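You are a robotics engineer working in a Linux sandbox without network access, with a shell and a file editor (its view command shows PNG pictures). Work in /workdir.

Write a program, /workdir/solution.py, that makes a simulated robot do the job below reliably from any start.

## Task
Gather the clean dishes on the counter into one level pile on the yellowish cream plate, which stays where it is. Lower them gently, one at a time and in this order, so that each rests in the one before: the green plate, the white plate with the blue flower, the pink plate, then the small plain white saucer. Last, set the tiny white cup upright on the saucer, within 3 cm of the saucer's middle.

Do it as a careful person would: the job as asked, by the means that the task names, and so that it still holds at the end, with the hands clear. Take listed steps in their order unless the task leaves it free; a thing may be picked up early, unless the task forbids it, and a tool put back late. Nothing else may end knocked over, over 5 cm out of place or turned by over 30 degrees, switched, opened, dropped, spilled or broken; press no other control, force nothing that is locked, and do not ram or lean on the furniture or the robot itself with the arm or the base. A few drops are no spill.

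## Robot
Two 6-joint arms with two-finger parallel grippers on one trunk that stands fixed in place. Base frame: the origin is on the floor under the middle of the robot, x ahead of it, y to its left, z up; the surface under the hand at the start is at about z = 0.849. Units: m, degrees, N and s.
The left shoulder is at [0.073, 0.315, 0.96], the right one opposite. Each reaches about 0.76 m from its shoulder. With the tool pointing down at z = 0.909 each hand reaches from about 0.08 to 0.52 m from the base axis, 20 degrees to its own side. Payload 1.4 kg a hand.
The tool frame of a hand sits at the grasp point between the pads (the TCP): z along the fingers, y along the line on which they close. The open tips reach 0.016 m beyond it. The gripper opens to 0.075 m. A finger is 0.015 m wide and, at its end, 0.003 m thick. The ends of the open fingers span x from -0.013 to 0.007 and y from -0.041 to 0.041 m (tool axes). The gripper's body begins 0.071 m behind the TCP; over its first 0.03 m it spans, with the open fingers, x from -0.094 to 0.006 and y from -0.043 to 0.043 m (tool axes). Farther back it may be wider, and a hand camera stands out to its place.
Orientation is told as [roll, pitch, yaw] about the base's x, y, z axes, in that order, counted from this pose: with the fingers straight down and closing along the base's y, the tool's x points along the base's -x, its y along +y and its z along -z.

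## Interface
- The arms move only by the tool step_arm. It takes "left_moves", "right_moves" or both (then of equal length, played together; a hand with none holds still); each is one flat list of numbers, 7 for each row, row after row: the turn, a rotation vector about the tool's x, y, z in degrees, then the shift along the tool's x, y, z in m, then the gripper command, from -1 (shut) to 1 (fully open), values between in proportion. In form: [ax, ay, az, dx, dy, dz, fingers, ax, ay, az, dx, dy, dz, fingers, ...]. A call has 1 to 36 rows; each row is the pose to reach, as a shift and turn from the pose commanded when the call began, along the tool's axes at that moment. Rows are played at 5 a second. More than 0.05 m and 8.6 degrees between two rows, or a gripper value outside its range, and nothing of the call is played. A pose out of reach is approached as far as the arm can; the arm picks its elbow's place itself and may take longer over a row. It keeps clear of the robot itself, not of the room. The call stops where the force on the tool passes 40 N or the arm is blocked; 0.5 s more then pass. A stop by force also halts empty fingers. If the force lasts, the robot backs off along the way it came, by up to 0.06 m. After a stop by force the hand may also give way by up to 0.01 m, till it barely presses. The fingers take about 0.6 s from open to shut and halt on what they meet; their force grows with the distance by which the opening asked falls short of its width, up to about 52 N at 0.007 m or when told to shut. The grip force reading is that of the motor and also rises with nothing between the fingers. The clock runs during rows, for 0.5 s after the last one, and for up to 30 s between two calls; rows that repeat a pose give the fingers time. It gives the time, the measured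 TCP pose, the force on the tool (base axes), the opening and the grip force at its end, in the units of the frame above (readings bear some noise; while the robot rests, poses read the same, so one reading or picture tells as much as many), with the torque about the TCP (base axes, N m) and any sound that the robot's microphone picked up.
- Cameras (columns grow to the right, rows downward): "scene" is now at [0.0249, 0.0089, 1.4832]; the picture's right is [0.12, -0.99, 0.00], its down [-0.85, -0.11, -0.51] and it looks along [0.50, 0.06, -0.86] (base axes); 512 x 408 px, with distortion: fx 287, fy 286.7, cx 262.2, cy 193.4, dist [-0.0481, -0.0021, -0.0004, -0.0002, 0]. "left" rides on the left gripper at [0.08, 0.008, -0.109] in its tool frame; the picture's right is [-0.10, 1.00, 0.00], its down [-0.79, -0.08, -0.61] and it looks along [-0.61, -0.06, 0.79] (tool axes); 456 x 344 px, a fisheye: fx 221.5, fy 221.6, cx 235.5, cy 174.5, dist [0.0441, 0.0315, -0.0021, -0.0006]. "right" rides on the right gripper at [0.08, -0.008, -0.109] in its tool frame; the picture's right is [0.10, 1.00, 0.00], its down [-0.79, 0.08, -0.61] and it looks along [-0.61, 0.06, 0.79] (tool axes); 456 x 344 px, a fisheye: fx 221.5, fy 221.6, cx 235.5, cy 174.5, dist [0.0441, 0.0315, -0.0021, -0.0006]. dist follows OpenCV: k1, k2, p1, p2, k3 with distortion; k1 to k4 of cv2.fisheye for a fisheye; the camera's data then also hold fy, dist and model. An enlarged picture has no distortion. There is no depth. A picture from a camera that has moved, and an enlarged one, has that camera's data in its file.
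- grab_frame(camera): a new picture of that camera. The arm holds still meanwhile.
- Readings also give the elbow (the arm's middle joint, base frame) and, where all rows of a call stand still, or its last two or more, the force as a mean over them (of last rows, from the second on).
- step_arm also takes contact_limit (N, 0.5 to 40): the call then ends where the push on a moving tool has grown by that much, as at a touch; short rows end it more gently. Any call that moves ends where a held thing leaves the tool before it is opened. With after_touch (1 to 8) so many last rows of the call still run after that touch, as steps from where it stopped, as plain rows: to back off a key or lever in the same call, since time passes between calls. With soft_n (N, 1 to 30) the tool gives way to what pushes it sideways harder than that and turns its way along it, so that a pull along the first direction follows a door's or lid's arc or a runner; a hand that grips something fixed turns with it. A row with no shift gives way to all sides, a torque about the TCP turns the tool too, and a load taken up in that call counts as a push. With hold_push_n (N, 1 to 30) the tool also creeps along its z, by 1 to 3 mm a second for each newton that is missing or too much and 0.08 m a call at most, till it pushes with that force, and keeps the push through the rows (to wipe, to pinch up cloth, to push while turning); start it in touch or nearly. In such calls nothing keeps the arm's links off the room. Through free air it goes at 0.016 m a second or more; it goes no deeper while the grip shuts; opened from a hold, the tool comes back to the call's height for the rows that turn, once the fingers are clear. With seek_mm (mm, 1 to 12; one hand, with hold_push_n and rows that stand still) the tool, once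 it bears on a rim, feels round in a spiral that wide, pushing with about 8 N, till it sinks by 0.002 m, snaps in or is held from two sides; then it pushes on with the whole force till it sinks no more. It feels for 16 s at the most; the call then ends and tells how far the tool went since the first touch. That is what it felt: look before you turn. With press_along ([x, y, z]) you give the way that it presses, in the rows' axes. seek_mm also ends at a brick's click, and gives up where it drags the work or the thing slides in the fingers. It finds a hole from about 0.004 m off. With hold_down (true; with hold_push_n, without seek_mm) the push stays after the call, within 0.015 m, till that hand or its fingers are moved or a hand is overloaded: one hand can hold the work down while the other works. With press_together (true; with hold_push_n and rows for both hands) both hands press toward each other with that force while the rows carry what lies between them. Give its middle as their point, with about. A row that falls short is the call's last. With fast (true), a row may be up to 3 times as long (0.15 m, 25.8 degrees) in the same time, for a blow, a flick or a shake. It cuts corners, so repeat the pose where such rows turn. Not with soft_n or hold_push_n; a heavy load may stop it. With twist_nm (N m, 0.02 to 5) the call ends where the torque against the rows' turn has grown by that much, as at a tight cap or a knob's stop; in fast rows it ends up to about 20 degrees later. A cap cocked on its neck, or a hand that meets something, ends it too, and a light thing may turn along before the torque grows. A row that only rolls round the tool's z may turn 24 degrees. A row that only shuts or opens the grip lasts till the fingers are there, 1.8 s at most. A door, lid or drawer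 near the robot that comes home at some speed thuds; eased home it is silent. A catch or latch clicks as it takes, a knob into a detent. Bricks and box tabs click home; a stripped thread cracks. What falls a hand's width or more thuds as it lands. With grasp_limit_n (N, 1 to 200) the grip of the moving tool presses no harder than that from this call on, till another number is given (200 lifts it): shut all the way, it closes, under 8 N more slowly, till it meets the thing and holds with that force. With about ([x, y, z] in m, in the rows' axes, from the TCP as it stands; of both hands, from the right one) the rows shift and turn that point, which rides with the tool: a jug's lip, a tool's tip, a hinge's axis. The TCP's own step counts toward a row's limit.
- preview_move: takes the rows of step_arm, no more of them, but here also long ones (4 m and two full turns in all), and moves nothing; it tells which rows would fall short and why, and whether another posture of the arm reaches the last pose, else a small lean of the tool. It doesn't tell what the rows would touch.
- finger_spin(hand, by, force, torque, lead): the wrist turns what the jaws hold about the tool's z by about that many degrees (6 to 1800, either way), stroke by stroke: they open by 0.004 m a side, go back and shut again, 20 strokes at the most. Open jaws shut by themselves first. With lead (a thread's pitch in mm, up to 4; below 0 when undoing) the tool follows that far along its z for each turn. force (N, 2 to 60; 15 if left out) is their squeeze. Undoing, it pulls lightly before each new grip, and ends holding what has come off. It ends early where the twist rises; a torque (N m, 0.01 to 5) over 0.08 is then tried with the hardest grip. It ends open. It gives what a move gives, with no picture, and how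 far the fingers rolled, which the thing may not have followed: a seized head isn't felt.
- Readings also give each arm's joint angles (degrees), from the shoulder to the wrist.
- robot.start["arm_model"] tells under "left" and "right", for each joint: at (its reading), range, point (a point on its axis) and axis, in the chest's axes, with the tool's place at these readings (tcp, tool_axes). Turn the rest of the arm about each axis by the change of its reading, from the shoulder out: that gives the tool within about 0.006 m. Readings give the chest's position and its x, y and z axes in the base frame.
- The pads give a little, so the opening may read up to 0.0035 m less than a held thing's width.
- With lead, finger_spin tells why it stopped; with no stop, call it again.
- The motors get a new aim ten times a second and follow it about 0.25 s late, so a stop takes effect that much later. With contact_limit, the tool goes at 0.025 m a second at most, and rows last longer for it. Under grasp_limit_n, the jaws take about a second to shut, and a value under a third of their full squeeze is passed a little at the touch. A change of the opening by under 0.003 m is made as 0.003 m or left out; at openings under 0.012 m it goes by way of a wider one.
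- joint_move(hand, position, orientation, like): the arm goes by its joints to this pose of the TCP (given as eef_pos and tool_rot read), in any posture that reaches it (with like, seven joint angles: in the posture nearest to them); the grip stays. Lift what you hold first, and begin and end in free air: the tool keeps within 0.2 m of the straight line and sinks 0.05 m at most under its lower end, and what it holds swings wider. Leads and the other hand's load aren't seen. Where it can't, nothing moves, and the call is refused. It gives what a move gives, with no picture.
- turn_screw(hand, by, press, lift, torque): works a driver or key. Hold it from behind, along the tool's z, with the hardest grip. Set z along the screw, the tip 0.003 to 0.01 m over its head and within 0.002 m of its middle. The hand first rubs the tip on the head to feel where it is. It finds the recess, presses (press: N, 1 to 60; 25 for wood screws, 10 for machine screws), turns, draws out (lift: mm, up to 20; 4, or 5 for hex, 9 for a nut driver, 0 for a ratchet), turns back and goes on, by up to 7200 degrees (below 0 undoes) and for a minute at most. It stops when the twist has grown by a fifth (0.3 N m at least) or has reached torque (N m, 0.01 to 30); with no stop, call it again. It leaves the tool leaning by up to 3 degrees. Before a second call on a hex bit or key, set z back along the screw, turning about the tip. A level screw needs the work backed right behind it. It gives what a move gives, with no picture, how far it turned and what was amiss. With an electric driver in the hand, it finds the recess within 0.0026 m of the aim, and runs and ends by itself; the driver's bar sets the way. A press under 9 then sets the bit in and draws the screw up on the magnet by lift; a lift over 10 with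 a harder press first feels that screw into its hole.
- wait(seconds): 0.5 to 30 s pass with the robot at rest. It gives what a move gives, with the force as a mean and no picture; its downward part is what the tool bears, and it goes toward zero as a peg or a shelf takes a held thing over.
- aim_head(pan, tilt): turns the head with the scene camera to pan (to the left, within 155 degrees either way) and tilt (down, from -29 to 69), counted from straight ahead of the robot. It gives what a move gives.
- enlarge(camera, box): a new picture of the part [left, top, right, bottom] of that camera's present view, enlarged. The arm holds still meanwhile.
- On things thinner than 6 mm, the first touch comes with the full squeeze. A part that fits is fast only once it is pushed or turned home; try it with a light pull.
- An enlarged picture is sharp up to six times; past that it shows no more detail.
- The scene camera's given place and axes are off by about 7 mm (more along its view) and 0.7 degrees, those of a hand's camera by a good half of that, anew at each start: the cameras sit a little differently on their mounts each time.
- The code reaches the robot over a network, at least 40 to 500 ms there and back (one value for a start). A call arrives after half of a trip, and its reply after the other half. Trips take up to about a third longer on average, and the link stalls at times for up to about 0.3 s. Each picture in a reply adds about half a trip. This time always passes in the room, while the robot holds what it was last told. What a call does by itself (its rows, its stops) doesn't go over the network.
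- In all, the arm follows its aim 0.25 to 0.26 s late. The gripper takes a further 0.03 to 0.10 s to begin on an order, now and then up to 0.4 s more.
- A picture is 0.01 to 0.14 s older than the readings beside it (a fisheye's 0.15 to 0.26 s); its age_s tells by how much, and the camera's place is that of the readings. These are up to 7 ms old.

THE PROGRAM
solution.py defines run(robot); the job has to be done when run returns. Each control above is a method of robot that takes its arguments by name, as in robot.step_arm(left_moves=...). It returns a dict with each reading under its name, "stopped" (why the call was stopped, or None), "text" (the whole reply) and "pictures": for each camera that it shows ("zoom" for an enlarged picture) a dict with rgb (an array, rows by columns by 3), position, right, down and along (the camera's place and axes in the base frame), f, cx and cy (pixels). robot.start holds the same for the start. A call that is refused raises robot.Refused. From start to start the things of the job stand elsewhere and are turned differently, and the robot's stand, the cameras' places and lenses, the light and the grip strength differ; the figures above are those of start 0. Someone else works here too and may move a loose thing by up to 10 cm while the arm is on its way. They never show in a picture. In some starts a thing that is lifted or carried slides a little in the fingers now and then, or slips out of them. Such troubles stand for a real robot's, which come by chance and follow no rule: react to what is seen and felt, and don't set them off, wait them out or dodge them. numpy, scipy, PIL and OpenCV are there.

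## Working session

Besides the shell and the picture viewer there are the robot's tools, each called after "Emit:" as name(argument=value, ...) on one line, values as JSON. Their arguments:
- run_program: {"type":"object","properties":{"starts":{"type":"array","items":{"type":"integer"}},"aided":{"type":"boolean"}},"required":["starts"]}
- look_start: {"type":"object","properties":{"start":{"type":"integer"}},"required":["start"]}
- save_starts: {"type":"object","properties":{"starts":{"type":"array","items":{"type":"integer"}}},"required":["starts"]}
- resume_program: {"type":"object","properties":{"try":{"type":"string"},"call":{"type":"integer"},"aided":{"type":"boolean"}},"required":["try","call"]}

Start 0 reads:
time: 0.0
left_eef_pos: [0.2749, 0.5867, 0.8912]
left_tool_rot: [1.5, -0.5, 0.2]
left_wrist_force: [-0.1, -0.5, -0.7]
left_ft_torque: [0.0, 0.01, -0.04]
left_grip_width: 0.075
left_finger_force: 0.1
left_joint angles: [-47.6, 26.2, 0.0, 92.5, 59.9, 90.7, -47.5]
left_elbow: [0.152, 0.401, 1.1969]
right_eef_pos: [0.3067, -0.2976, 0.8845]
right_tool_rot: [0.4, -0.4, 0.6]
right_wrist_force: [-0.4, 0.0, -0.1]
right_ft_torque: [-0.02, -0.01, -0.02]
right_grip_width: 0.075
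right_finger_force: 0.1
right_joint angles: [0.3, 7.9, 0.0, 118.3, 53.4, 89.6, -0.3]
right_elbow: [0.1159, -0.3003, 1.222]
chest position: [0.0001, 0.0, 0.96]
chest axes: [[1.0, 0.0, 0.0], [0.0, 1.0, 0.0], [0.0, 0.0, 1.0]]
head pan, tilt: [7.1, 59.4]
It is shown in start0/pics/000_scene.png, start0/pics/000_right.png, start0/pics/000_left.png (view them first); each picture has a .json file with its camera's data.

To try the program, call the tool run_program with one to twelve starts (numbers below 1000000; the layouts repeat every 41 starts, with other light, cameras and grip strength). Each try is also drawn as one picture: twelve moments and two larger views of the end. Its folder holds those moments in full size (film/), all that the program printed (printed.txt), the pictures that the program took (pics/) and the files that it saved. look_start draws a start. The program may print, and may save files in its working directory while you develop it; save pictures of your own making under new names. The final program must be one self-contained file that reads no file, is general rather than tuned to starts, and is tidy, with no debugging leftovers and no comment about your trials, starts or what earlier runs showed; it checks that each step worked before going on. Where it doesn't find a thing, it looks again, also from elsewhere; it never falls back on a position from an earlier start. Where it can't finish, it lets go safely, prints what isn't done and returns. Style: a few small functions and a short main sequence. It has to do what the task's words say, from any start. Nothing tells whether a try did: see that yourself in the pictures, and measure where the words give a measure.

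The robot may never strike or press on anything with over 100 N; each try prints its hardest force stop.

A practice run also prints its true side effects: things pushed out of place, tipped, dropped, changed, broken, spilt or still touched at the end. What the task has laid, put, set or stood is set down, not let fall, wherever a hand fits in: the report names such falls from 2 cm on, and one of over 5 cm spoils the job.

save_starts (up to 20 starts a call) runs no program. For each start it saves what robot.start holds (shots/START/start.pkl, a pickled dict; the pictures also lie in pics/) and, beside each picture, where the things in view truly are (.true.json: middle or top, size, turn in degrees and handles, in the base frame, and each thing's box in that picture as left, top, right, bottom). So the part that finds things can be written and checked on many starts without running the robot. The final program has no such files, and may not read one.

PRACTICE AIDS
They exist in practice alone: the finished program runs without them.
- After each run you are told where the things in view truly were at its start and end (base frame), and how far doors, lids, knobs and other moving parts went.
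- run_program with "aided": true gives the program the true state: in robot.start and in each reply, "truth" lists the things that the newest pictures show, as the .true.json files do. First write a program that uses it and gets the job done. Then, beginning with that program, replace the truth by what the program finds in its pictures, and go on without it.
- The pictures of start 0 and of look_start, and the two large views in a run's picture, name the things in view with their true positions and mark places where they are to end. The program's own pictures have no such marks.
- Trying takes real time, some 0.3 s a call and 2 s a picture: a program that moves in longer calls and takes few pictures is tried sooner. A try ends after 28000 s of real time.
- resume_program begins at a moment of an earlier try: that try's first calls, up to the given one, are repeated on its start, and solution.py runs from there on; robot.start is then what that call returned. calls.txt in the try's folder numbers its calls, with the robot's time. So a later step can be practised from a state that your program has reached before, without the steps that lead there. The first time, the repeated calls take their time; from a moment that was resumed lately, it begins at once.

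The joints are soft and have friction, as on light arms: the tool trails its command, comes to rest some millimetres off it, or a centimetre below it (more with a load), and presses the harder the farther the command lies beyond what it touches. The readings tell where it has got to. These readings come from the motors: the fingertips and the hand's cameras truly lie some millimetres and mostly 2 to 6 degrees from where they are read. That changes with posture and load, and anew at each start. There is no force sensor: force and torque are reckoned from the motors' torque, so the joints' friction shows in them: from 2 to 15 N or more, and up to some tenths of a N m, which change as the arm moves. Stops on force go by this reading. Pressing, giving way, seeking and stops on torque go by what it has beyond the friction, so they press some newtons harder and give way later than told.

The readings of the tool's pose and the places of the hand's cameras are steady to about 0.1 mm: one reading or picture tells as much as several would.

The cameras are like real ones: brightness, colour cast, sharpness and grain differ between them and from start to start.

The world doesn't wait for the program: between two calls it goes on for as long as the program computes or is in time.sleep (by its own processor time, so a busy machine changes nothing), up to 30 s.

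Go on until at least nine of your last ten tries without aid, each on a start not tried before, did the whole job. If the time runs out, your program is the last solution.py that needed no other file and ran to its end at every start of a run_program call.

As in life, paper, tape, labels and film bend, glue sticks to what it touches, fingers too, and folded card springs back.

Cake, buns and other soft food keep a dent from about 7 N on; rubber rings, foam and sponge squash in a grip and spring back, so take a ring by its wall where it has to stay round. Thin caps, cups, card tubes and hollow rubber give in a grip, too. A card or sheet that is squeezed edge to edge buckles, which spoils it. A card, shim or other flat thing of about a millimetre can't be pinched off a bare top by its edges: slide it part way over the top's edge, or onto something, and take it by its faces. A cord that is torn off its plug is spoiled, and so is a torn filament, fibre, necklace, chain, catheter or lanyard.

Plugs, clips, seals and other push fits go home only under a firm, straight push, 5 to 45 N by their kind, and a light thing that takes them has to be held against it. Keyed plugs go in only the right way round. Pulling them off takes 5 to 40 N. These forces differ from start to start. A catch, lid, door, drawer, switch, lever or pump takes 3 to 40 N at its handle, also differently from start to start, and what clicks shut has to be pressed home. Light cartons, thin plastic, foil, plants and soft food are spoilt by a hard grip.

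```bash
cd /workdir; ls -laR . | head -50; cat start0/pics/*.json; nproc; free -g; python3 -c "import cv2, scipy, numpy; print(cv2.__version__, scipy.__version__, numpy.__version__)"; pip list 2>/dev/null
```

```text
.:
total 16
drwxr-xr-x  4 agent agent 4096 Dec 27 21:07 .
drwxr-xr-x 22 root  root  4096 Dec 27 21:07 ..
drwxr-xr-x  2 agent agent 4096 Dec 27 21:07 pics
drwxr-xr-x  3 agent agent 4096 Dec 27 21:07 start0

./pics:
total 8
drwxr-xr-x 2 agent agent 4096 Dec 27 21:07 .
drwxr-xr-x 4 agent agent 4096 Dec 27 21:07 ..

./start0:
total 12
drwxr-xr-x 3 agent agent 4096 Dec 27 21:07 .
drwxr-xr-x 4 agent agent 4096 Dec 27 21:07 ..
drwxr-xr-x 2 agent agent 4096 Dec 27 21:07 pics

./start0/pics:
total 776
drwxr-xr-x 2 agent agent   4096 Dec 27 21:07 .
drwxr-xr-x 3 agent agent   4096 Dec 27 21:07 ..
-rw-r--r-- 1 agent agent    275 Jan  1  1970 000_left.json
-rw-r--r-- 1 agent agent 226262 Jan  1  1970 000_left.png
-rw-r--r-- 1 agent agent    273 Jan  1  1970 000_right.json
-rw-r--r-- 1 agent agent 212067 Jan  1  1970 000_right.png
-rw-r--r-- 1 agent agent    276 Jan  1  1970 000_scene.json
-rw-r--r-- 1 agent agent 331591 Jan  1  1970 000_scene.png
{"position": [0.1937, 0.5907, 0.9989], "right": [0.0941, 0.9952, 0.0275], "down": [0.7823, -0.0909, 0.6162], "along": [0.6158, -0.0365, -0.787], "f": 221.5, "cx": 235.5, "cy": 174.5, "fy": 221.6, "dist": [0.0441, 0.0315, -0.0021, -0.0006], "model": "fisheye", "age_s": 0.198}{"position": [0.2261, -0.3064, 0.9931], "right": [-0.109, 0.994, 0.0067], "down": [0.782, 0.0816, 0.6179], "along": [0.6136, 0.0726, -0.7862], "f": 221.5, "cx": 235.5, "cy": 174.5, "fy": 221.6, "dist": [0.0441, 0.0315, -0.0021, -0.0006], "model": "fisheye", "age_s": 0.179}{"position": [0.0249, 0.0089, 1.4832], "right": [0.124, -0.9923, 0.0], "down": [-0.8544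, -0.1067, -0.5086], "along": [0.5046, 0.063, -0.861], "f": 287.0, "cx": 262.2, "cy": 193.4, "fy": 286.7, "dist": [-0.0481, -0.0021, -0.0004, -0.0002, 0], "model": "radial", "age_s": 0.053}2
               total        used        free      shared  buff/cache   available
Mem:               3           0           3           0           0           3
Swap:              0           0           0
4.12.0 1.16.1 2.3.5
```

View /workdir/start0/pics/000_scene.png

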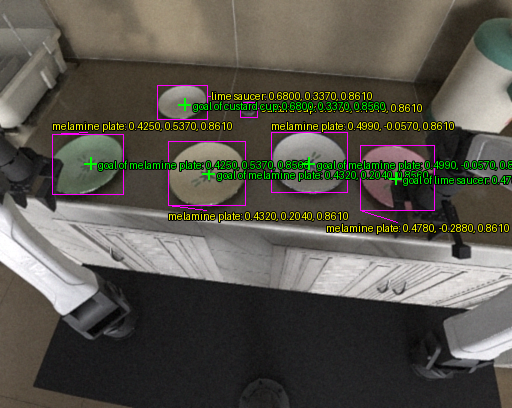

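View /workdir/start0/pics/000_right.png

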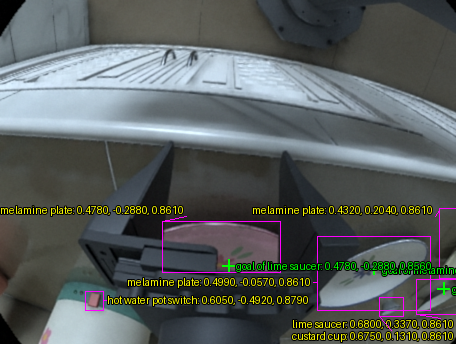

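View /workdir/start0/pics/000_left.png

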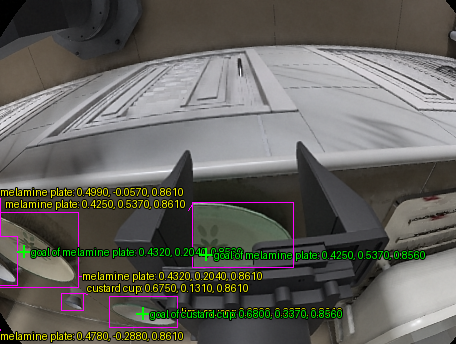

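Emit:
save_starts(starts=[0,1,2,3,4,5,6,7,8,9,10,11,12,13,14,15,16,17,18,19])

```text
shots/0: start.pkl, pics/000_scene.true.json, pics/000_right.true.json, pics/000_left.true.json
start 1: the simulator could not run this start; take another
shots/2: start.pkl, pics/000_scene.true.json, pics/000_right.true.json, pics/000_left.true.json
shots/3: start.pkl, pics/000_scene.true.json, pics/000_right.true.json, pics/000_left.true.json
shots/4: start.pkl, pics/000_scene.true.json, pics/000_right.true.json, pics/000_left.true.json
shots/5: start.pkl, pics/000_scene.true.json, pics/000_right.true.json, pics/000_left.true.json
shots/6: start.pkl, pics/000_scene.true.json, pics/000_right.true.json, pics/000_left.true.json
shots/7: start.pkl, pics/000_scene.true.json, pics/000_right.true.json, pics/000_left.true.json
shots/8: start.pkl, pics/000_scene.true.json, pics/000_right.true.json, pics/000_left.true.json
start 9: the simulator could not run this start; take another
shots/10: start.pkl, pics/000_scene.true.json, pics/000_right.true.json, pics/000_left.true.json
shots/11: start.pkl, pics/000_scene.true.json, pics/000_right.true.json, pics/000_left.true.json
shots/12: start.pkl, pics/000_scene.true.json, pics/000_right.true.json, pics/000_left.true.json
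shots/13: start.pkl, pics/000_scene.true.json, pics/000_right.true.json, pics/000_left.true.json
shots/14: start.pkl, pics/000_scene.true.json, pics/000_right.true.json, pics/000_left.true.json
shots/15: start.pkl, pics/000_scene.true.json, pics/000_right.true.json, pics/000_left.true.json
shots/16: start.pkl, pics/000_scene.true.json, pics/000_right.true.json, pics/000_left.true.json
shots/17: start.pkl, pics/000_scene.true.json, pics/000_right.true.json, pics/000_left.true.json
shots/18: start.pkl, pics/000_scene.true.json, pics/000_right.true.json, pics/000_left.true.json
shots/19: start.pkl, pics/000_scene.true.json, pics/000_right.true.json, pics/000_left.true.json
```

```bash
cd /workdir; ls -R shots/0; cat shots/0/pics/000_scene.true.json; python3 -c "
import pickle
d=pickle.load(open('shots/0/start.pkl','rb'))
for k,v in d.items():
    if k=='pictures':
        for c,p in v.items(): print(c,{a:(b.shape if hasattr(b,'shape') else b) for a,b in p.items()})
    else: print(k,repr(v))
"
```

```text
shots/0:
pics
start.pkl

shots/0/pics:
000_left.json
000_left.png
000_left.true.json
000_right.json
000_right.png
000_right.true.json
000_scene.json
000_scene.png
000_scene.true.json
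{"time_s": 0.0, "things": [{"name": "melamine plate", "centre": [0.425, 0.537, 0.861], "size": [0.2, 0.19, 0.023], "yaw": 153.0, "tilt": 0, "foot_top_z": [0.849, 0.872], "box": [52, 134, 123, 194]}, {"name": "melamine plate", "centre": [0.432, 0.204, 0.861], "size": [0.2, 0.19, 0.023], "yaw": 114.0, "tilt": 0, "foot_top_z": [0.849, 0.872], "box": [168, 141, 245, 205]}, {"name": "melamine plate", "centre": [0.499, -0.057, 0.861], "size": [0.2, 0.19, 0.023], "yaw": -173.0, "tilt": 0, "foot_top_z": [0.849, 0.872], "box": [271, 132, 347, 192]}, {"name": "melamine plate", "centre": [0.478, -0.288, 0.861], "size": [0.2, 0.19, 0.023], "yaw": 1.0, "tilt": 0, "foot_top_z": [0.849, 0.872], "box": [360, 145, 434, 210]}, {"name": "lime saucer", "centre": [0.68, 0.337, 0.861], "size": [0.15, 0.146, 0.025], "yaw": 51.0, "tilt": 0, "foot_top_z": [0.849, 0.874], "box": [157, 85, 207, 119]}, {"name": "custard cup", "centre": [0.675, 0.131, 0.861], "size": [0.052, 0.052, 0.023], "yaw": -172.0, "tilt": 0, "foot_top_z": [0.849, 0.873], "box": [240, 102, 257, 117]}, {"name": "hot water pot switch", "centre": [0.605, -0.492, 0.879], "handles": [[0.601, -0.492, 0.88]], "moves": "turns", "axis": [0.0, -1.0, 0.0], "pivot": [0.606, -0.492, 0.879], "now": -10.0, "shut_open": [-10.0, 10.0]}]}stopped None
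text 'time: 0.0\nleft_eef_pos: [0.2749, 0.5867, 0.8912]\nleft_tool_rot: [1.5, -0.5, 0.2]\nleft_wrist_force: [-0.1, -0.5, -0.7]\nleft_ft_torque: [0.0, 0.01, -0.04]\nleft_grip_width: 0.075\nleft_finger_force: 0.1\nleft_joint angles: [-47.6, 26.2, 0.0, 92.5, 59.9, 90.7, -47.5]\nleft_elbow: [0.152, 0.401, 1.1969]\nright_eef_pos: [0.3067, -0.2976, 0.8845]\nright_tool_rot: [0.4, -0.4, 0.6]\nright_wrist_force: [-0.4, 0.0, -0.1]\nright_ft_torque: [-0.02, -0.01, -0.02]\nright_grip_width: 0.075\nright_finger_force: 0.1\nright_joint angles: [0.3, 7.9, 0.0, 118.3, 53.4, 89.6, -0.3]\nright_elbow: [0.1159, -0.3003, 1.222]\nchest position: [0.0001, 0.0, 0.96]\nchest axes: [[1.0, 0.0, 0.0], [0.0, 1.0, 0.0], [0.0, 0.0, 1.0]]\nhead pan, tilt: [7.1, 59.4]'
time 0.0
left_eef_pos [0.2749, 0.5867, 0.8912]
left_tool_rot [1.5, -0.5, 0.2]
left_wrist_force [-0.1, -0.5, -0.7]
left_ft_torque [0.0, 0.01, -0.04]
left_grip_width 0.075
left_finger_force 0.1
left_joint angles [-47.6, 26.2, 0.0, 92.5, 59.9, 90.7, -47.5]
left_elbow [0.152, 0.401, 1.1969]
right_eef_pos [0.3067, -0.2976, 0.8845]
right_tool_rot [0.4, -0.4, 0.6]
right_wrist_force [-0.4, 0.0, -0.1]
right_ft_torque [-0.02, -0.01, -0.02]
right_grip_width 0.075
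right_finger_force 0.1
right_joint angles [0.3, 7.9, 0.0, 118.3, 53.4, 89.6, -0.3]
right_elbow [0.1159, -0.3003, 1.222]
chest position [0.0001, 0.0, 0.96]
chest axes [[1.0, 0.0, 0.0], [0.0, 1.0, 0.0], [0.0, 0.0, 1.0]]
head pan, tilt [7.1, 59.4]
scene {'position': (3,), 'right': (3,), 'down': (3,), 'along': (3,), 'f': 287.0, 'cx': 262.2, 'cy': 193.4, 'fy': 286.7, 'dist': (5,), 'model': 'radial', 'age_s': 0.053, 'rgb': (408, 512, 3)}
right {'position': (3,), 'right': (3,), 'down': (3,), 'along': (3,), 'f': 221.5, 'cx': 235.5, 'cy': 174.5, 'fy': 221.6, 'dist': (4,), 'model': 'fisheye', 'age_s': 0.179, 'rgb': (344, 456, 3)}
left {'position': (3,), 'right': (3,), 'down': (3,), 'along': (3,), 'f': 221.5, 'cx': 235.5, 'cy': 174.5, 'fy': 221.6, 'dist': (4,), 'model': 'fisheye', 'age_s': 0.198, 'rgb': (344, 456, 3)}
arm_model {'left': {'at': [-47.64, 26.21, 0.0, 92.49, 59.86, 90.67, -47.48], 'range': [[-148.0, 173.0], [-88.0, 118.0], [0.0, 0.0], [2.0, 175.0], [-88.0, 88.0], [2.0, 178.0], [-118.0, 118.0]], 'point': [[0.06, 0.3, -0.0409], [0.0735, 0.3148, 0.0], [0.0735, 0.3148, 0.0], [0.1521, 0.4009, 0.2369], [0.3163, 0.581, 0.1718], [0.3441, 0.6116, 0.0988], [0.3178, 0.5833, 0.0626]], 'axis': [[0.0, 0.0, -1.0], [-0.7389, 0.6738, 0.0], [0.0, 0.0, 0.0], [-0.7389, 0.6738, 0.0], [-0.7389, 0.6738, 0.0], [0.6736, 0.7387, 0.0252], [-0.0083, -0.0265, 0.9996]], 'slides': [False, False, False, False, False, False, False], 'tcp': [0.2749, 0.5867, -0.0688], 'tool_axes': [[-1.0, -0.0028, -0.0084], [-0.003, 0.9996, 0.0265], [0.0083, 0.0265, -0.9996]]}, 'right': {'at': [0.35, 7.86, 0.0, 118.35, 53.41, 89.59, -0.29], 'range': [[-148.0, 173.0], [-88.0, 118.0], [0.0, 0.0], [2.0, 175.0], [-88.0, 88.0], [2.0, 178.0], [-118.0, 118.0]], 'point': [[0.06, -0.3, -0.0409], [0.08, -0.2999, 0.0], [0.08, -0.2999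, 0.0], [0.1161, -0.2996, 0.2615], [0.3492, -0.2982, 0.1652], [0.3892, -0.298, 0.0915], [0.35, -0.298, 0.0559]], 'axis': [[0.0, 0.0, 1.0], [-0.006, 1.0, 0.0], [0.0, 0.0, 0.0], [-0.006, 1.0, 0.0], [-0.006, 1.0, 0.0], [-1.0, -0.006, -0.0067], [0.0067, 0.0071, -1.0]], 'slides': [False, False, False, False, False, False, False], 'tcp': [0.3068, -0.2976, -0.0754], 'tool_axes': [[-0.9999, -0.0111, -0.0067], [-0.0111, 0.9999, 0.007], [0.0067, 0.0071, -1.0]]}}
```

Emit:
save_starts(starts=[20,21,22,23,24,25,26,27,28,29,30,31,32,33,34,35,36,37,38,39])

```text
shots/20: start.pkl, pics/000_scene.true.json, pics/000_right.true.json, pics/000_left.true.json
shots/21: start.pkl, pics/000_scene.true.json, pics/000_right.true.json, pics/000_left.true.json
shots/22: start.pkl, pics/000_scene.true.json, pics/000_right.true.json, pics/000_left.true.json
shots/23: start.pkl, pics/000_scene.true.json, pics/000_right.true.json, pics/000_left.true.json
shots/24: start.pkl, pics/000_scene.true.json, pics/000_right.true.json, pics/000_left.true.json
shots/25: start.pkl, pics/000_scene.true.json, pics/000_right.true.json, pics/000_left.true.json
shots/26: start.pkl, pics/000_scene.true.json, pics/000_right.true.json, pics/000_left.true.json
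shots/27: start.pkl, pics/000_scene.true.json, pics/000_right.true.json, pics/000_left.true.json
shots/28: start.pkl, pics/000_scene.true.json, pics/000_right.true.json, pics/000_left.true.json
shots/29: start.pkl, pics/000_scene.true.json, pics/000_right.true.json, pics/000_left.true.json
shots/30: start.pkl, pics/000_scene.true.json, pics/000_right.true.json, pics/000_left.true.json
shots/31: start.pkl, pics/000_scene.true.json, pics/000_right.true.json, pics/000_left.true.json
shots/32: start.pkl, pics/000_scene.true.json, pics/000_right.true.json, pics/000_left.true.json
shots/33: start.pkl, pics/000_scene.true.json, pics/000_right.true.json, pics/000_left.true.json
shots/34: start.pkl, pics/000_scene.true.json, pics/000_right.true.json, pics/000_left.true.json
shots/35: start.pkl, pics/000_scene.true.json, pics/000_right.true.json, pics/000_left.true.json
shots/36: start.pkl, pics/000_scene.true.json, pics/000_right.true.json, pics/000_left.true.json
start 37: the simulator could not run this start; take another
shots/38: start.pkl, pics/000_scene.true.json, pics/000_right.true.json, pics/000_left.true.json
shots/39: start.pkl, pics/000_scene.true.json, pics/000_right.true.json, pics/000_left.true.json
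```

```bash
cd /workdir; cat > mont.py <<'E'
import sys,cv2,numpy as np
def mont(files,cols,out,scale=1.0,labels=None):
    ims=[]
    for i,f in enumerate(files):
        im=cv2.imread(f) if isinstance(f,str) else f
        im=cv2.resize(im,None,fx=scale,fy=scale,interpolation=cv2.INTER_CUBIC if scale>1 else cv2.INTER_AREA)
        t=labels[i] if labels else (f[-30:] if isinstance(f,str) else str(i))
        cv2.putText(im,str(t),(3,14),cv2.FONT_HERSHEY_SIMPLEX,0.45,(0,255,255),1)
        ims.append(im)
    h=max(i.shape[0] for i in ims);w=max(i.shape[1] for i in ims)
    rows=(len(ims)+cols-1)//cols
    M=np.zeros((rows*h,cols*w,3),np.uint8)
    for k,im in enumerate(ims):
        M[k//cols*h:k//cols*h+im.shape[0],k%cols*w:k%cols*w+im.shape[1]]=im
    cv2.imwrite(out,M)
if __name__=='__main__':
    mont(sys.argv[4:],int(sys.argv[2]),sys.argv[1],float(sys.argv[3]))
E
mkdir -p v; python3 mont.py v/a.png 3 1.0 shots/{0,2,3,4,5,6,7,8,10}/pics/000_scene.png; python3 mont.py v/b.png 3 1.0 shots/{11,12,13,14,15,16,17,18,19}/pics/000_scene.png
```

```text
(no output)
```

View /workdir/v/a.png

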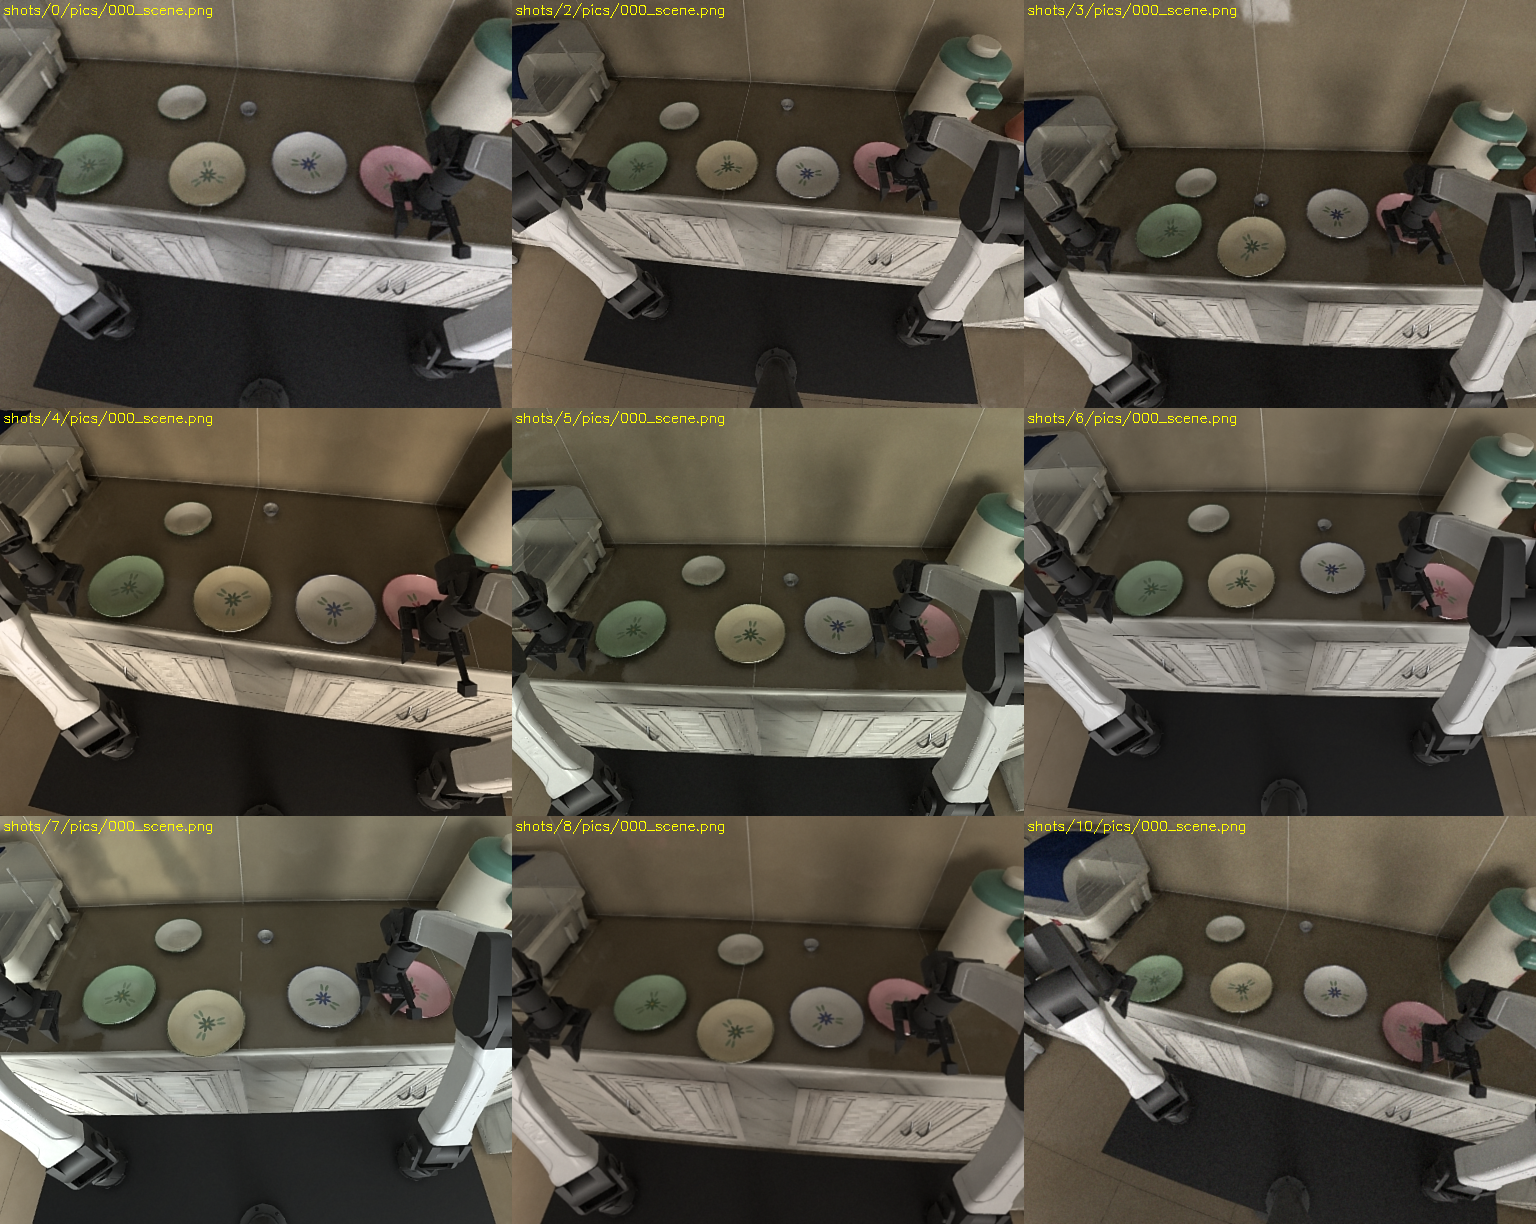

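View /workdir/v/b.png

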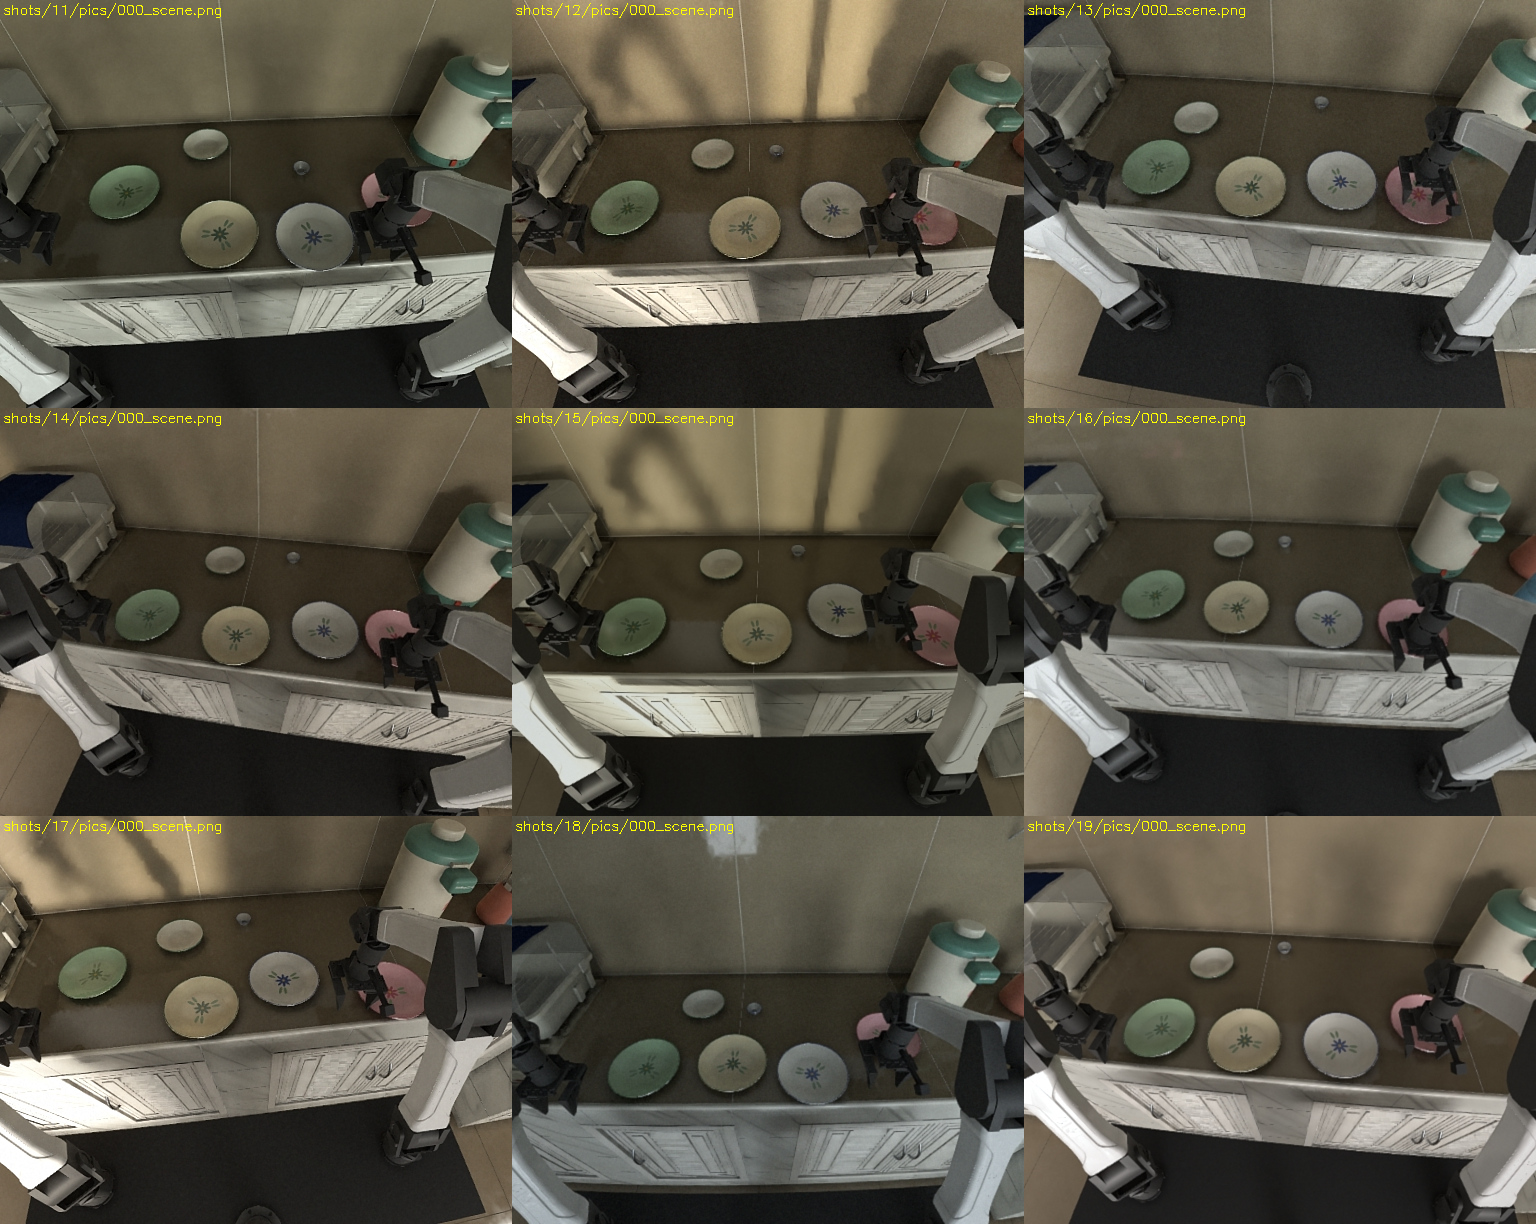

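```bash
cd /workdir; python3 -c "
import pickle,json,glob
for s in range(41):
    try: d=pickle.load(open(f'shots/{s}/start.pkl','rb'))
    except: continue
    t=json.load(open(f'shots/{s}/pics/000_scene.true.json'))['things']
    print(s,'L',d['left_eef_pos'],'R',d['right_eef_pos'],d['chest position'],d['head pan, tilt'])
    print('    ',' | '.join('%s %.3f %.3f %.3f %s'%(x['name'][:5],*x['centre'],'x'.join(str(int(a*1000)) for a in x.get('size',[]))) for x in t))
"
```

```text
0 L [0.2749, 0.5867, 0.8912] R [0.3067, -0.2976, 0.8845] [0.0001, 0.0, 0.96] [7.1, 59.4]
     melam 0.425 0.537 0.861 200x190x23 | melam 0.432 0.204 0.861 200x190x23 | melam 0.499 -0.057 0.861 200x190x23 | melam 0.478 -0.288 0.861 200x190x23 | lime  0.680 0.337 0.861 150x146x25 | custa 0.675 0.131 0.861 52x52x23 | hot w 0.605 -0.492 0.879 
2 L [0.2801, 0.5771, 0.887] R [0.3979, -0.3032, 0.8844] [0.0, 0.0002, 0.96] [5.0, 58.5]
     melam 0.458 0.503 0.861 200x190x23 | melam 0.489 0.208 0.861 200x190x23 | melam 0.484 -0.050 0.861 200x190x23 | melam 0.529 -0.296 0.861 200x190x23 | lime  0.694 0.430 0.861 150x146x25 | custa 0.792 0.035 0.861 52x52x23 | hot w 0.655 -0.492 0.879  | hot w 0.730 -0.510 0.974 200x260x250 | water 0.511 -0.714 0.934 162x109x170
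3 L [0.3082, 0.5539, 0.8866] R [0.3972, -0.2992, 0.8845] [0.0002, 0.0, 0.9599] [2.6, 46.9]
     melam 0.460 0.400 0.861 200x190x23 | melam 0.416 0.136 0.861 200x190x23 | melam 0.545 -0.123 0.861 200x190x23 | melam 0.532 -0.345 0.861 200x190x23 | lime  0.663 0.373 0.861 150x146x25 | custa 0.586 0.127 0.861 52x52x23 | hot w 0.605 -0.542 0.879  | hot w 0.680 -0.560 0.974 200x260x250
4 L [0.3056, 0.5626, 0.891] R [0.3036, -0.3008, 0.8851] [0.0, 0.0002, 0.9599] [8.3, 56.8]
     melam 0.422 0.431 0.861 200x190x23 | melam 0.422 0.146 0.861 200x190x23 | melam 0.428 -0.113 0.861 200x190x23 | melam 0.460 -0.330 0.861 200x190x23 | lime  0.689 0.339 0.861 150x146x25 | custa 0.766 0.091 0.861 52x52x23 | hot w 0.605 -0.542 0.879 
5 L [0.3367, 0.5252, 0.8874] R [0.3976, -0.3001, 0.8844] [-0.0001, -0.0001, 0.96] [1.6, 49.1]
     melam 0.480 0.415 0.861 200x190x23 | melam 0.474 0.071 0.861 200x190x23 | melam 0.508 -0.180 0.861 200x190x23 | melam 0.499 -0.419 0.861 200x190x23 | lime  0.722 0.252 0.861 150x146x25 | custa 0.683 -0.045 0.861 52x52x23 | hot w 0.605 -0.642 0.879  | drain 0.589 0.828 1.071 
6 L [0.3313, 0.5318, 0.8853] R [0.3981, -0.2996, 0.8843] [-0.0, -0.0002, 0.9601] [1.7, 57.0]
     melam 0.458 0.414 0.861 200x190x23 | melam 0.491 0.144 0.861 200x190x23 | melam 0.545 -0.129 0.861 200x190x23 | melam 0.467 -0.448 0.861 200x190x23 | lime  0.757 0.292 0.861 150x146x25 | custa 0.732 -0.115 0.861 52x52x23 | hot w 0.655 -0.592 0.879 
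7 L [0.3353, 0.5271, 0.8925] R [0.3988, -0.3018, 0.8856] [-0.0, 0.0, 0.9602] [-1.2, 57.8]
     melam 0.485 0.383 0.861 200x190x23 | melam 0.389 0.135 0.861 200x190x23 | melam 0.462 -0.176 0.861 200x190x23 | melam 0.484 -0.431 0.861 200x190x23 | lime  0.706 0.250 0.861 150x146x25 | custa 0.693 -0.025 0.861 52x52x23 | hot w 0.605 -0.642 0.879  | drain 0.589 0.828 1.071 
8 L [0.3201, 0.5441, 0.8958] R [0.4005, -0.3008, 0.8886] [-0.0, -0.0001, 0.96] [4.3, 52.2]
     melam 0.524 0.390 0.861 200x190x23 | melam 0.448 0.137 0.861 200x190x23 | melam 0.510 -0.100 0.861 200x190x23 | melam 0.561 -0.317 0.861 200x190x23 | lime  0.758 0.168 0.861 150x146x25 | custa 0.800 -0.060 0.861 52x52x23 | hot w 0.655 -0.542 0.879  | hot w 0.730 -0.560 0.974 200x260x250
10 L [0.2488, 0.6022, 0.8934] R [0.3075, -0.3027, 0.8847] [-0.0001, 0.0001, 0.96] [15.7, 57.5]
     melam 0.408 0.581 0.861 200x190x23 | melam 0.449 0.284 0.861 200x190x23 | melam 0.513 -0.006 0.861 200x190x23 | melam 0.430 -0.257 0.861 200x190x23 | lime  0.692 0.441 0.861 150x146x25 | custa 0.786 0.150 0.861 52x52x23 | water 0.461 -0.664 0.934 162x109x170 | hot w 0.680 -0.460 0.974 200x260x250
11 L [0.3487, 0.5109, 0.8921] R [0.3039, -0.3005, 0.8847] [-0.0002, -0.0, 0.96] [-3.6, 50.9]
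     melam 0.571 0.354 0.861 200x190x23 | melam 0.416 0.077 0.861 200x190x23 | melam 0.391 -0.165 0.861 200x190x23 | melam 0.496 -0.420 0.861 200x190x23 | lime  0.752 0.130 0.861 150x146x25 | custa 0.625 -0.168 0.861 52x52x23 | drain 0.589 0.828 1.071 
12 L [0.3454, 0.515, 0.8899] R [0.3029, -0.2986, 0.8844] [0.0, -0.0, 0.9601] [-2.2, 52.4]
     melam 0.496 0.418 0.861 200x190x23 | melam 0.413 0.058 0.861 200x190x23 | melam 0.460 -0.200 0.861 200x190x23 | melam 0.424 -0.449 0.861 200x190x23 | lime  0.708 0.177 0.861 150x146x25 | custa 0.711 -0.044 0.861 52x52x23 | drain 0.589 0.828 1.071 
13 L [0.3007, 0.5605, 0.8934] R [0.3979, -0.3027, 0.8856] [-0.0, 0.0001, 0.96] [6.4, 58.8]
     melam 0.451 0.444 0.861 200x190x23 | melam 0.413 0.153 0.861 200x190x23 | melam 0.460 -0.100 0.861 200x190x23 | melam 0.440 -0.322 0.861 200x190x23 | lime  0.657 0.380 0.861 150x146x25 | custa 0.776 -0.032 0.861 52x52x23 | hot w 0.605 -0.542 0.879  | hot w 0.680 -0.560 0.974 200x260x250
14 L [0.3148, 0.5541, 0.8905] R [0.3035, -0.3003, 0.8844] [-0.0001, 0.0, 0.9599] [7.7, 50.6]
     melam 0.441 0.435 0.861 200x190x23 | melam 0.408 0.145 0.861 200x190x23 | melam 0.463 -0.113 0.861 200x190x23 | melam 0.460 -0.330 0.861 200x190x23 | lime  0.715 0.250 0.861 150x146x25 | custa 0.765 -0.001 0.861 52x52x23 | hot w 0.605 -0.542 0.879 
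15 L [0.3508, 0.5098, 0.8876] R [0.3975, -0.2996, 0.8845] [-0.0001, -0.0001, 0.9599] [-0.6, 50.7]
     melam 0.458 0.410 0.861 200x190x23 | melam 0.434 0.045 0.861 200x190x23 | melam 0.513 -0.203 0.861 200x190x23 | melam 0.421 -0.464 0.861 200x190x23 | lime  0.710 0.177 0.861 150x146x25 | custa 0.780 -0.094 0.861 52x52x23 | hot w 0.605 -0.642 0.879  | drain 0.589 0.828 1.071 
16 L [0.3063, 0.5612, 0.8871] R [0.3066, -0.3002, 0.884] [0.0002, -0.0, 0.96] [3.5, 52.2]
     melam 0.520 0.458 0.861 200x190x23 | melam 0.486 0.183 0.861 200x190x23 | melam 0.458 -0.097 0.861 200x190x23 | melam 0.440 -0.339 0.861 200x190x23 | lime  0.769 0.244 0.861 150x146x25 | custa 0.795 0.054 0.861 52x52x23 | hot w 0.655 -0.492 0.879 
17 L [0.3354, 0.5276, 0.8891] R [0.3971, -0.3003, 0.8858] [-0.0001, -0.0001, 0.9601] [-7.6, 57.5]
     melam 0.617 0.413 0.861 200x190x23 | melam 0.458 0.094 0.861 200x190x23 | melam 0.527 -0.139 0.861 200x190x23 | melam 0.450 -0.434 0.861 200x190x23 | lime  0.736 0.162 0.861 150x146x25 | custa 0.793 -0.047 0.861 52x52x23 | hot w 0.655 -0.592 0.879 
18 L [0.3266, 0.5373, 0.8868] R [0.3978, -0.3027, 0.884] [0.0, 0.0, 0.96] [-1.1, 43.7]
     melam 0.475 0.362 0.861 200x190x23 | melam 0.490 0.110 0.861 200x190x23 | melam 0.451 -0.119 0.861 200x190x23 | melam 0.578 -0.377 0.861 200x190x23 | lime  0.737 0.236 0.861 150x146x25 | custa 0.710 0.054 0.861 52x52x23 | hot w 0.655 -0.592 0.879 
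19 L [0.3041, 0.5577, 0.8872] R [0.3941, -0.2997, 0.8845] [0.0, 0.0001, 0.96] [5.9, 52.9]
     melam 0.431 0.412 0.861 200x190x23 | melam 0.414 0.166 0.861 200x190x23 | melam 0.421 -0.093 0.861 200x190x23 | melam 0.512 -0.338 0.861 200x190x23 | lime  0.697 0.331 0.861 150x146x25 | custa 0.797 0.095 0.861 52x52x23 | hot w 0.605 -0.542 0.879  | hot w 0.680 -0.560 0.974 200x260x250
20 L [0.263, 0.588, 0.8874] R [0.3063, -0.3001, 0.8842] [-0.0, -0.0002, 0.9599] [3.6, 48.3]
     melam 0.457 0.526 0.861 200x190x23 | melam 0.482 0.220 0.861 200x190x23 | melam 0.516 -0.017 0.861 200x190x23 | melam 0.460 -0.283 0.861 200x190x23 | lime  0.711 0.423 0.861 150x146x25 | custa 0.757 0.203 0.861 52x52x23 | hot w 0.655 -0.492 0.879 
21 L [0.287, 0.5721, 0.8868] R [0.3058, -0.2979, 0.8845] [-0.0, -0.0001, 0.96] [7.5, 54.4]
     melam 0.469 0.447 0.861 200x190x23 | melam 0.472 0.194 0.861 200x190x23 | melam 0.529 -0.053 0.861 200x190x23 | melam 0.464 -0.280 0.861 200x190x23 | lime  0.745 0.298 0.861 150x146x25 | custa 0.673 0.099 0.861 52x52x23 | hot w 0.655 -0.492 0.879 
22 L [0.3941, 0.2996, 0.888] R [0.3055, -0.2986, 0.8841] [0.0001, -0.0001, 0.96] [-8.5, 55.2]
     melam 0.420 0.220 0.861 200x190x23 | melam 0.431 -0.027 0.861 200x190x23 | melam 0.459 -0.273 0.861 200x190x23 | melam 0.403 -0.512 0.861 200x190x23 | lime  0.699 0.134 0.861 150x146x25 | custa 0.732 -0.172 0.861 52x52x23
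23 L [0.3247, 0.5406, 0.8901] R [0.3985, -0.3019, 0.8855] [-0.0, -0.0001, 0.96] [5.5, 54.1]
     melam 0.445 0.400 0.861 200x190x23 | melam 0.395 0.136 0.861 200x190x23 | melam 0.432 -0.158 0.861 200x190x23 | melam 0.509 -0.394 0.861 200x190x23 | lime  0.692 0.305 0.861 150x146x25 | custa 0.612 0.047 0.861 52x52x23 | hot w 0.605 -0.592 0.879  | hot w 0.680 -0.610 0.974 200x260x250
24 L [0.3053, 0.5571, 0.8941] R [0.3059, -0.2977, 0.8847] [0.0001, 0.0001, 0.9601] [-2.6, 52.5]
     melam 0.497 0.509 0.861 200x190x23 | melam 0.476 0.150 0.861 200x190x23 | melam 0.485 -0.089 0.861 200x190x23 | melam 0.425 -0.415 0.861 200x190x23 | lime  0.763 0.319 0.861 150x146x25 | custa 0.691 0.019 0.861 52x52x23 | hot w 0.605 -0.542 0.879 
25 L [0.2917, 0.5691, 0.887] R [0.3051, -0.3, 0.8836] [0.0, 0.0, 0.9601] [8.5, 59.3]
     melam 0.421 0.421 0.861 200x190x23 | melam 0.419 0.161 0.861 200x190x23 | melam 0.381 -0.074 0.861 200x190x23 | melam 0.495 -0.330 0.861 200x190x23 | lime  0.682 0.380 0.861 150x146x25 | custa 0.608 0.178 0.861 52x52x23 | hot w 0.605 -0.542 0.879 
26 L [0.3196, 0.5444, 0.8873] R [0.3059, -0.3001, 0.884] [0.0002, 0.0, 0.96] [1.3, 51.0]
     melam 0.458 0.392 0.861 200x190x23 | melam 0.548 0.120 0.861 200x190x23 | melam 0.554 -0.129 0.861 200x190x23 | melam 0.456 -0.394 0.861 200x190x23 | lime  0.712 0.352 0.861 150x146x25 | custa 0.748 0.114 0.861 52x52x23 | hot w 0.655 -0.542 0.879 
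27 L [0.3278, 0.5359, 0.8873] R [0.3981, -0.3, 0.8843] [0.0001, -0.0, 0.9599] [-4.2, 54.7]
     melam 0.562 0.446 0.861 200x190x23 | melam 0.491 0.145 0.861 200x190x23 | melam 0.456 -0.111 0.861 200x190x23 | melam 0.473 -0.445 0.861 200x190x23 | lime  0.713 0.169 0.861 150x146x25 | custa 0.799 -0.053 0.861 52x52x23 | hot w 0.655 -0.592 0.879 
28 L [0.3521, 0.5083, 0.8865] R [0.3066, -0.3006, 0.8848] [-0.0001, -0.0003, 0.9599] [-3.6, 52.6]
     melam 0.477 0.373 0.861 200x190x23 | melam 0.404 0.043 0.861 200x190x23 | melam 0.410 -0.193 0.861 200x190x23 | melam 0.433 -0.430 0.861 200x190x23 | lime  0.725 0.175 0.861 150x146x25 | custa 0.655 -0.122 0.861 52x52x23 | drain 0.589 0.828 1.071 
29 L [0.3845, 0.4543, 0.8867] R [0.3062, -0.3001, 0.8842] [-0.0, -0.0, 0.96] [-4.5, 45.9]
     melam 0.459 0.301 0.861 200x190x23 | melam 0.460 -0.050 0.861 200x190x23 | melam 0.478 -0.293 0.861 200x190x23 | melam 0.405 -0.567 0.861 200x190x23 | lime  0.725 0.098 0.861 150x146x25 | custa 0.760 -0.200 0.861 52x52x23 | drain 0.589 0.728 1.071  | cover 0.688 0.728 0.990 368x378x273 | blue  0.639 0.718 1.112 
30 L [0.3207, 0.5447, 0.887] R [0.3987, -0.2999, 0.8844] [-0.0, 0.0, 0.96] [4.7, 42.7]
     melam 0.543 0.371 0.861 200x190x23 | melam 0.515 0.143 0.861 200x190x23 | melam 0.512 -0.109 0.861 200x190x23 | melam 0.521 -0.344 0.861 200x190x23 | lime  0.838 0.251 0.861 150x146x25 | custa 0.674 -0.003 0.861 52x52x23 | hot w 0.705 -0.542 0.879 
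31 L [0.2843, 0.5741, 0.8879] R [0.3066, -0.3002, 0.8847] [-0.0002, -0.0002, 0.96] [11.7, 54.6]
     melam 0.395 0.496 0.861 200x190x23 | melam 0.392 0.151 0.861 200x190x23 | melam 0.460 -0.100 0.861 200x190x23 | melam 0.469 -0.315 0.861 200x190x23 | lime  0.655 0.378 0.861 150x146x25 | custa 0.742 0.166 0.861 52x52x23 | hot w 0.605 -0.542 0.879 
32 L [0.2984, 0.5685, 0.8889] R [0.3971, -0.2998, 0.8844] [0.0001, 0.0001, 0.96] [9.6, 56.1]
     melam 0.404 0.462 0.861 200x190x23 | melam 0.538 0.161 0.861 200x190x23 | melam 0.431 -0.078 0.861 200x190x23 | melam 0.574 -0.320 0.861 200x190x23 | lime  0.686 0.380 0.861 150x146x25 | custa 0.638 0.004 0.861 52x52x23 | hot w 0.605 -0.542 0.879  | hot w 0.680 -0.560 0.974 200x260x250
33 L [0.3544, 0.5046, 0.8869] R [0.3971, -0.3028, 0.8848] [-0.0, 0.0001, 0.9602] [-9.0, 60.1]
     melam 0.556 0.351 0.861 200x190x23 | melam 0.443 0.074 0.861 200x190x23 | melam 0.492 -0.166 0.861 200x190x23 | melam 0.424 -0.499 0.861 200x190x23 | lime  0.682 0.126 0.861 150x146x25 | custa 0.767 -0.051 0.861 52x52x23 | hot w 0.605 -0.642 0.879  | drain 0.589 0.828 1.071 
34 L [0.2201, 0.6115, 0.8876] R [0.3977, -0.3008, 0.885] [-0.0, -0.0002, 0.9599] [12.9, 55.8]
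     melam 0.489 0.581 0.861 200x190x23 | melam 0.459 0.316 0.861 200x190x23 | melam 0.538 0.091 0.861 200x190x23 | melam 0.404 -0.149 0.861 200x190x23 | lime  0.756 0.432 0.861 150x146x25 | custa 0.745 0.163 0.861 52x52x23 | hot w 0.605 -0.342 0.879  | water 0.461 -0.564 0.934 162x109x170 | hot w 0.680 -0.360 0.974 200x260x250 | hot w 0.709 -0.360 1.115  | hot w 0.710 -0.360 1.148 
35 L [0.2774, 0.5822, 0.8893] R [0.307, -0.3009, 0.8844] [0.0002, 0.0, 0.9599] [3.7, 45.9]
     melam 0.486 0.473 0.861 200x190x23 | melam 0.510 0.200 0.861 200x190x23 | melam 0.575 -0.033 0.861 200x190x23 | melam 0.451 -0.261 0.861 200x190x23 | lime  0.717 0.340 0.861 150x146x25 | custa 0.659 0.196 0.861 52x52x23 | hot w 0.655 -0.492 0.879 
36 L [0.3451, 0.5187, 0.889] R [0.3984, -0.3001, 0.8843] [0.0001, 0.0, 0.96] [-3.9, 57.7]
     melam 0.455 0.397 0.861 200x190x23 | melam 0.414 0.101 0.861 200x190x23 | melam 0.508 -0.187 0.861 200x190x23 | melam 0.417 -0.464 0.861 200x190x23 | lime  0.679 0.167 0.861 150x146x25 | custa 0.641 0.007 0.861 52x52x23 | hot w 0.605 -0.642 0.879  | drain 0.589 0.828 1.071 
38 L [0.3179, 0.5421, 0.8859] R [0.3051, -0.2996, 0.8837] [-0.0001, 0.0001, 0.96] [3.7, 59.0]
     melam 0.435 0.378 0.861 200x190x23 | melam 0.418 0.130 0.861 200x190x23 | melam 0.502 -0.111 0.861 200x190x23 | melam 0.489 -0.325 0.861 200x190x23 | lime  0.667 0.175 0.861 150x146x25 | custa 0.712 0.014 0.861 52x52x23 | hot w 0.605 -0.542 0.879 
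39 L [0.2982, 0.5645, 0.8884] R [0.3986, -0.3027, 0.8847] [0.0002, -0.0, 0.96] [4.8, 50.2]
     melam 0.483 0.515 0.861 200x190x23 | melam 0.457 0.157 0.861 200x190x23 | melam 0.491 -0.075 0.861 200x190x23 | melam 0.534 -0.332 0.861 200x190x23 | lime  0.742 0.319 0.861 150x146x25 | custa 0.710 -0.065 0.861 52x52x23 | hot w 0.655 -0.542 0.879  | hot w 0.730 -0.560 0.974 200x260x250
```

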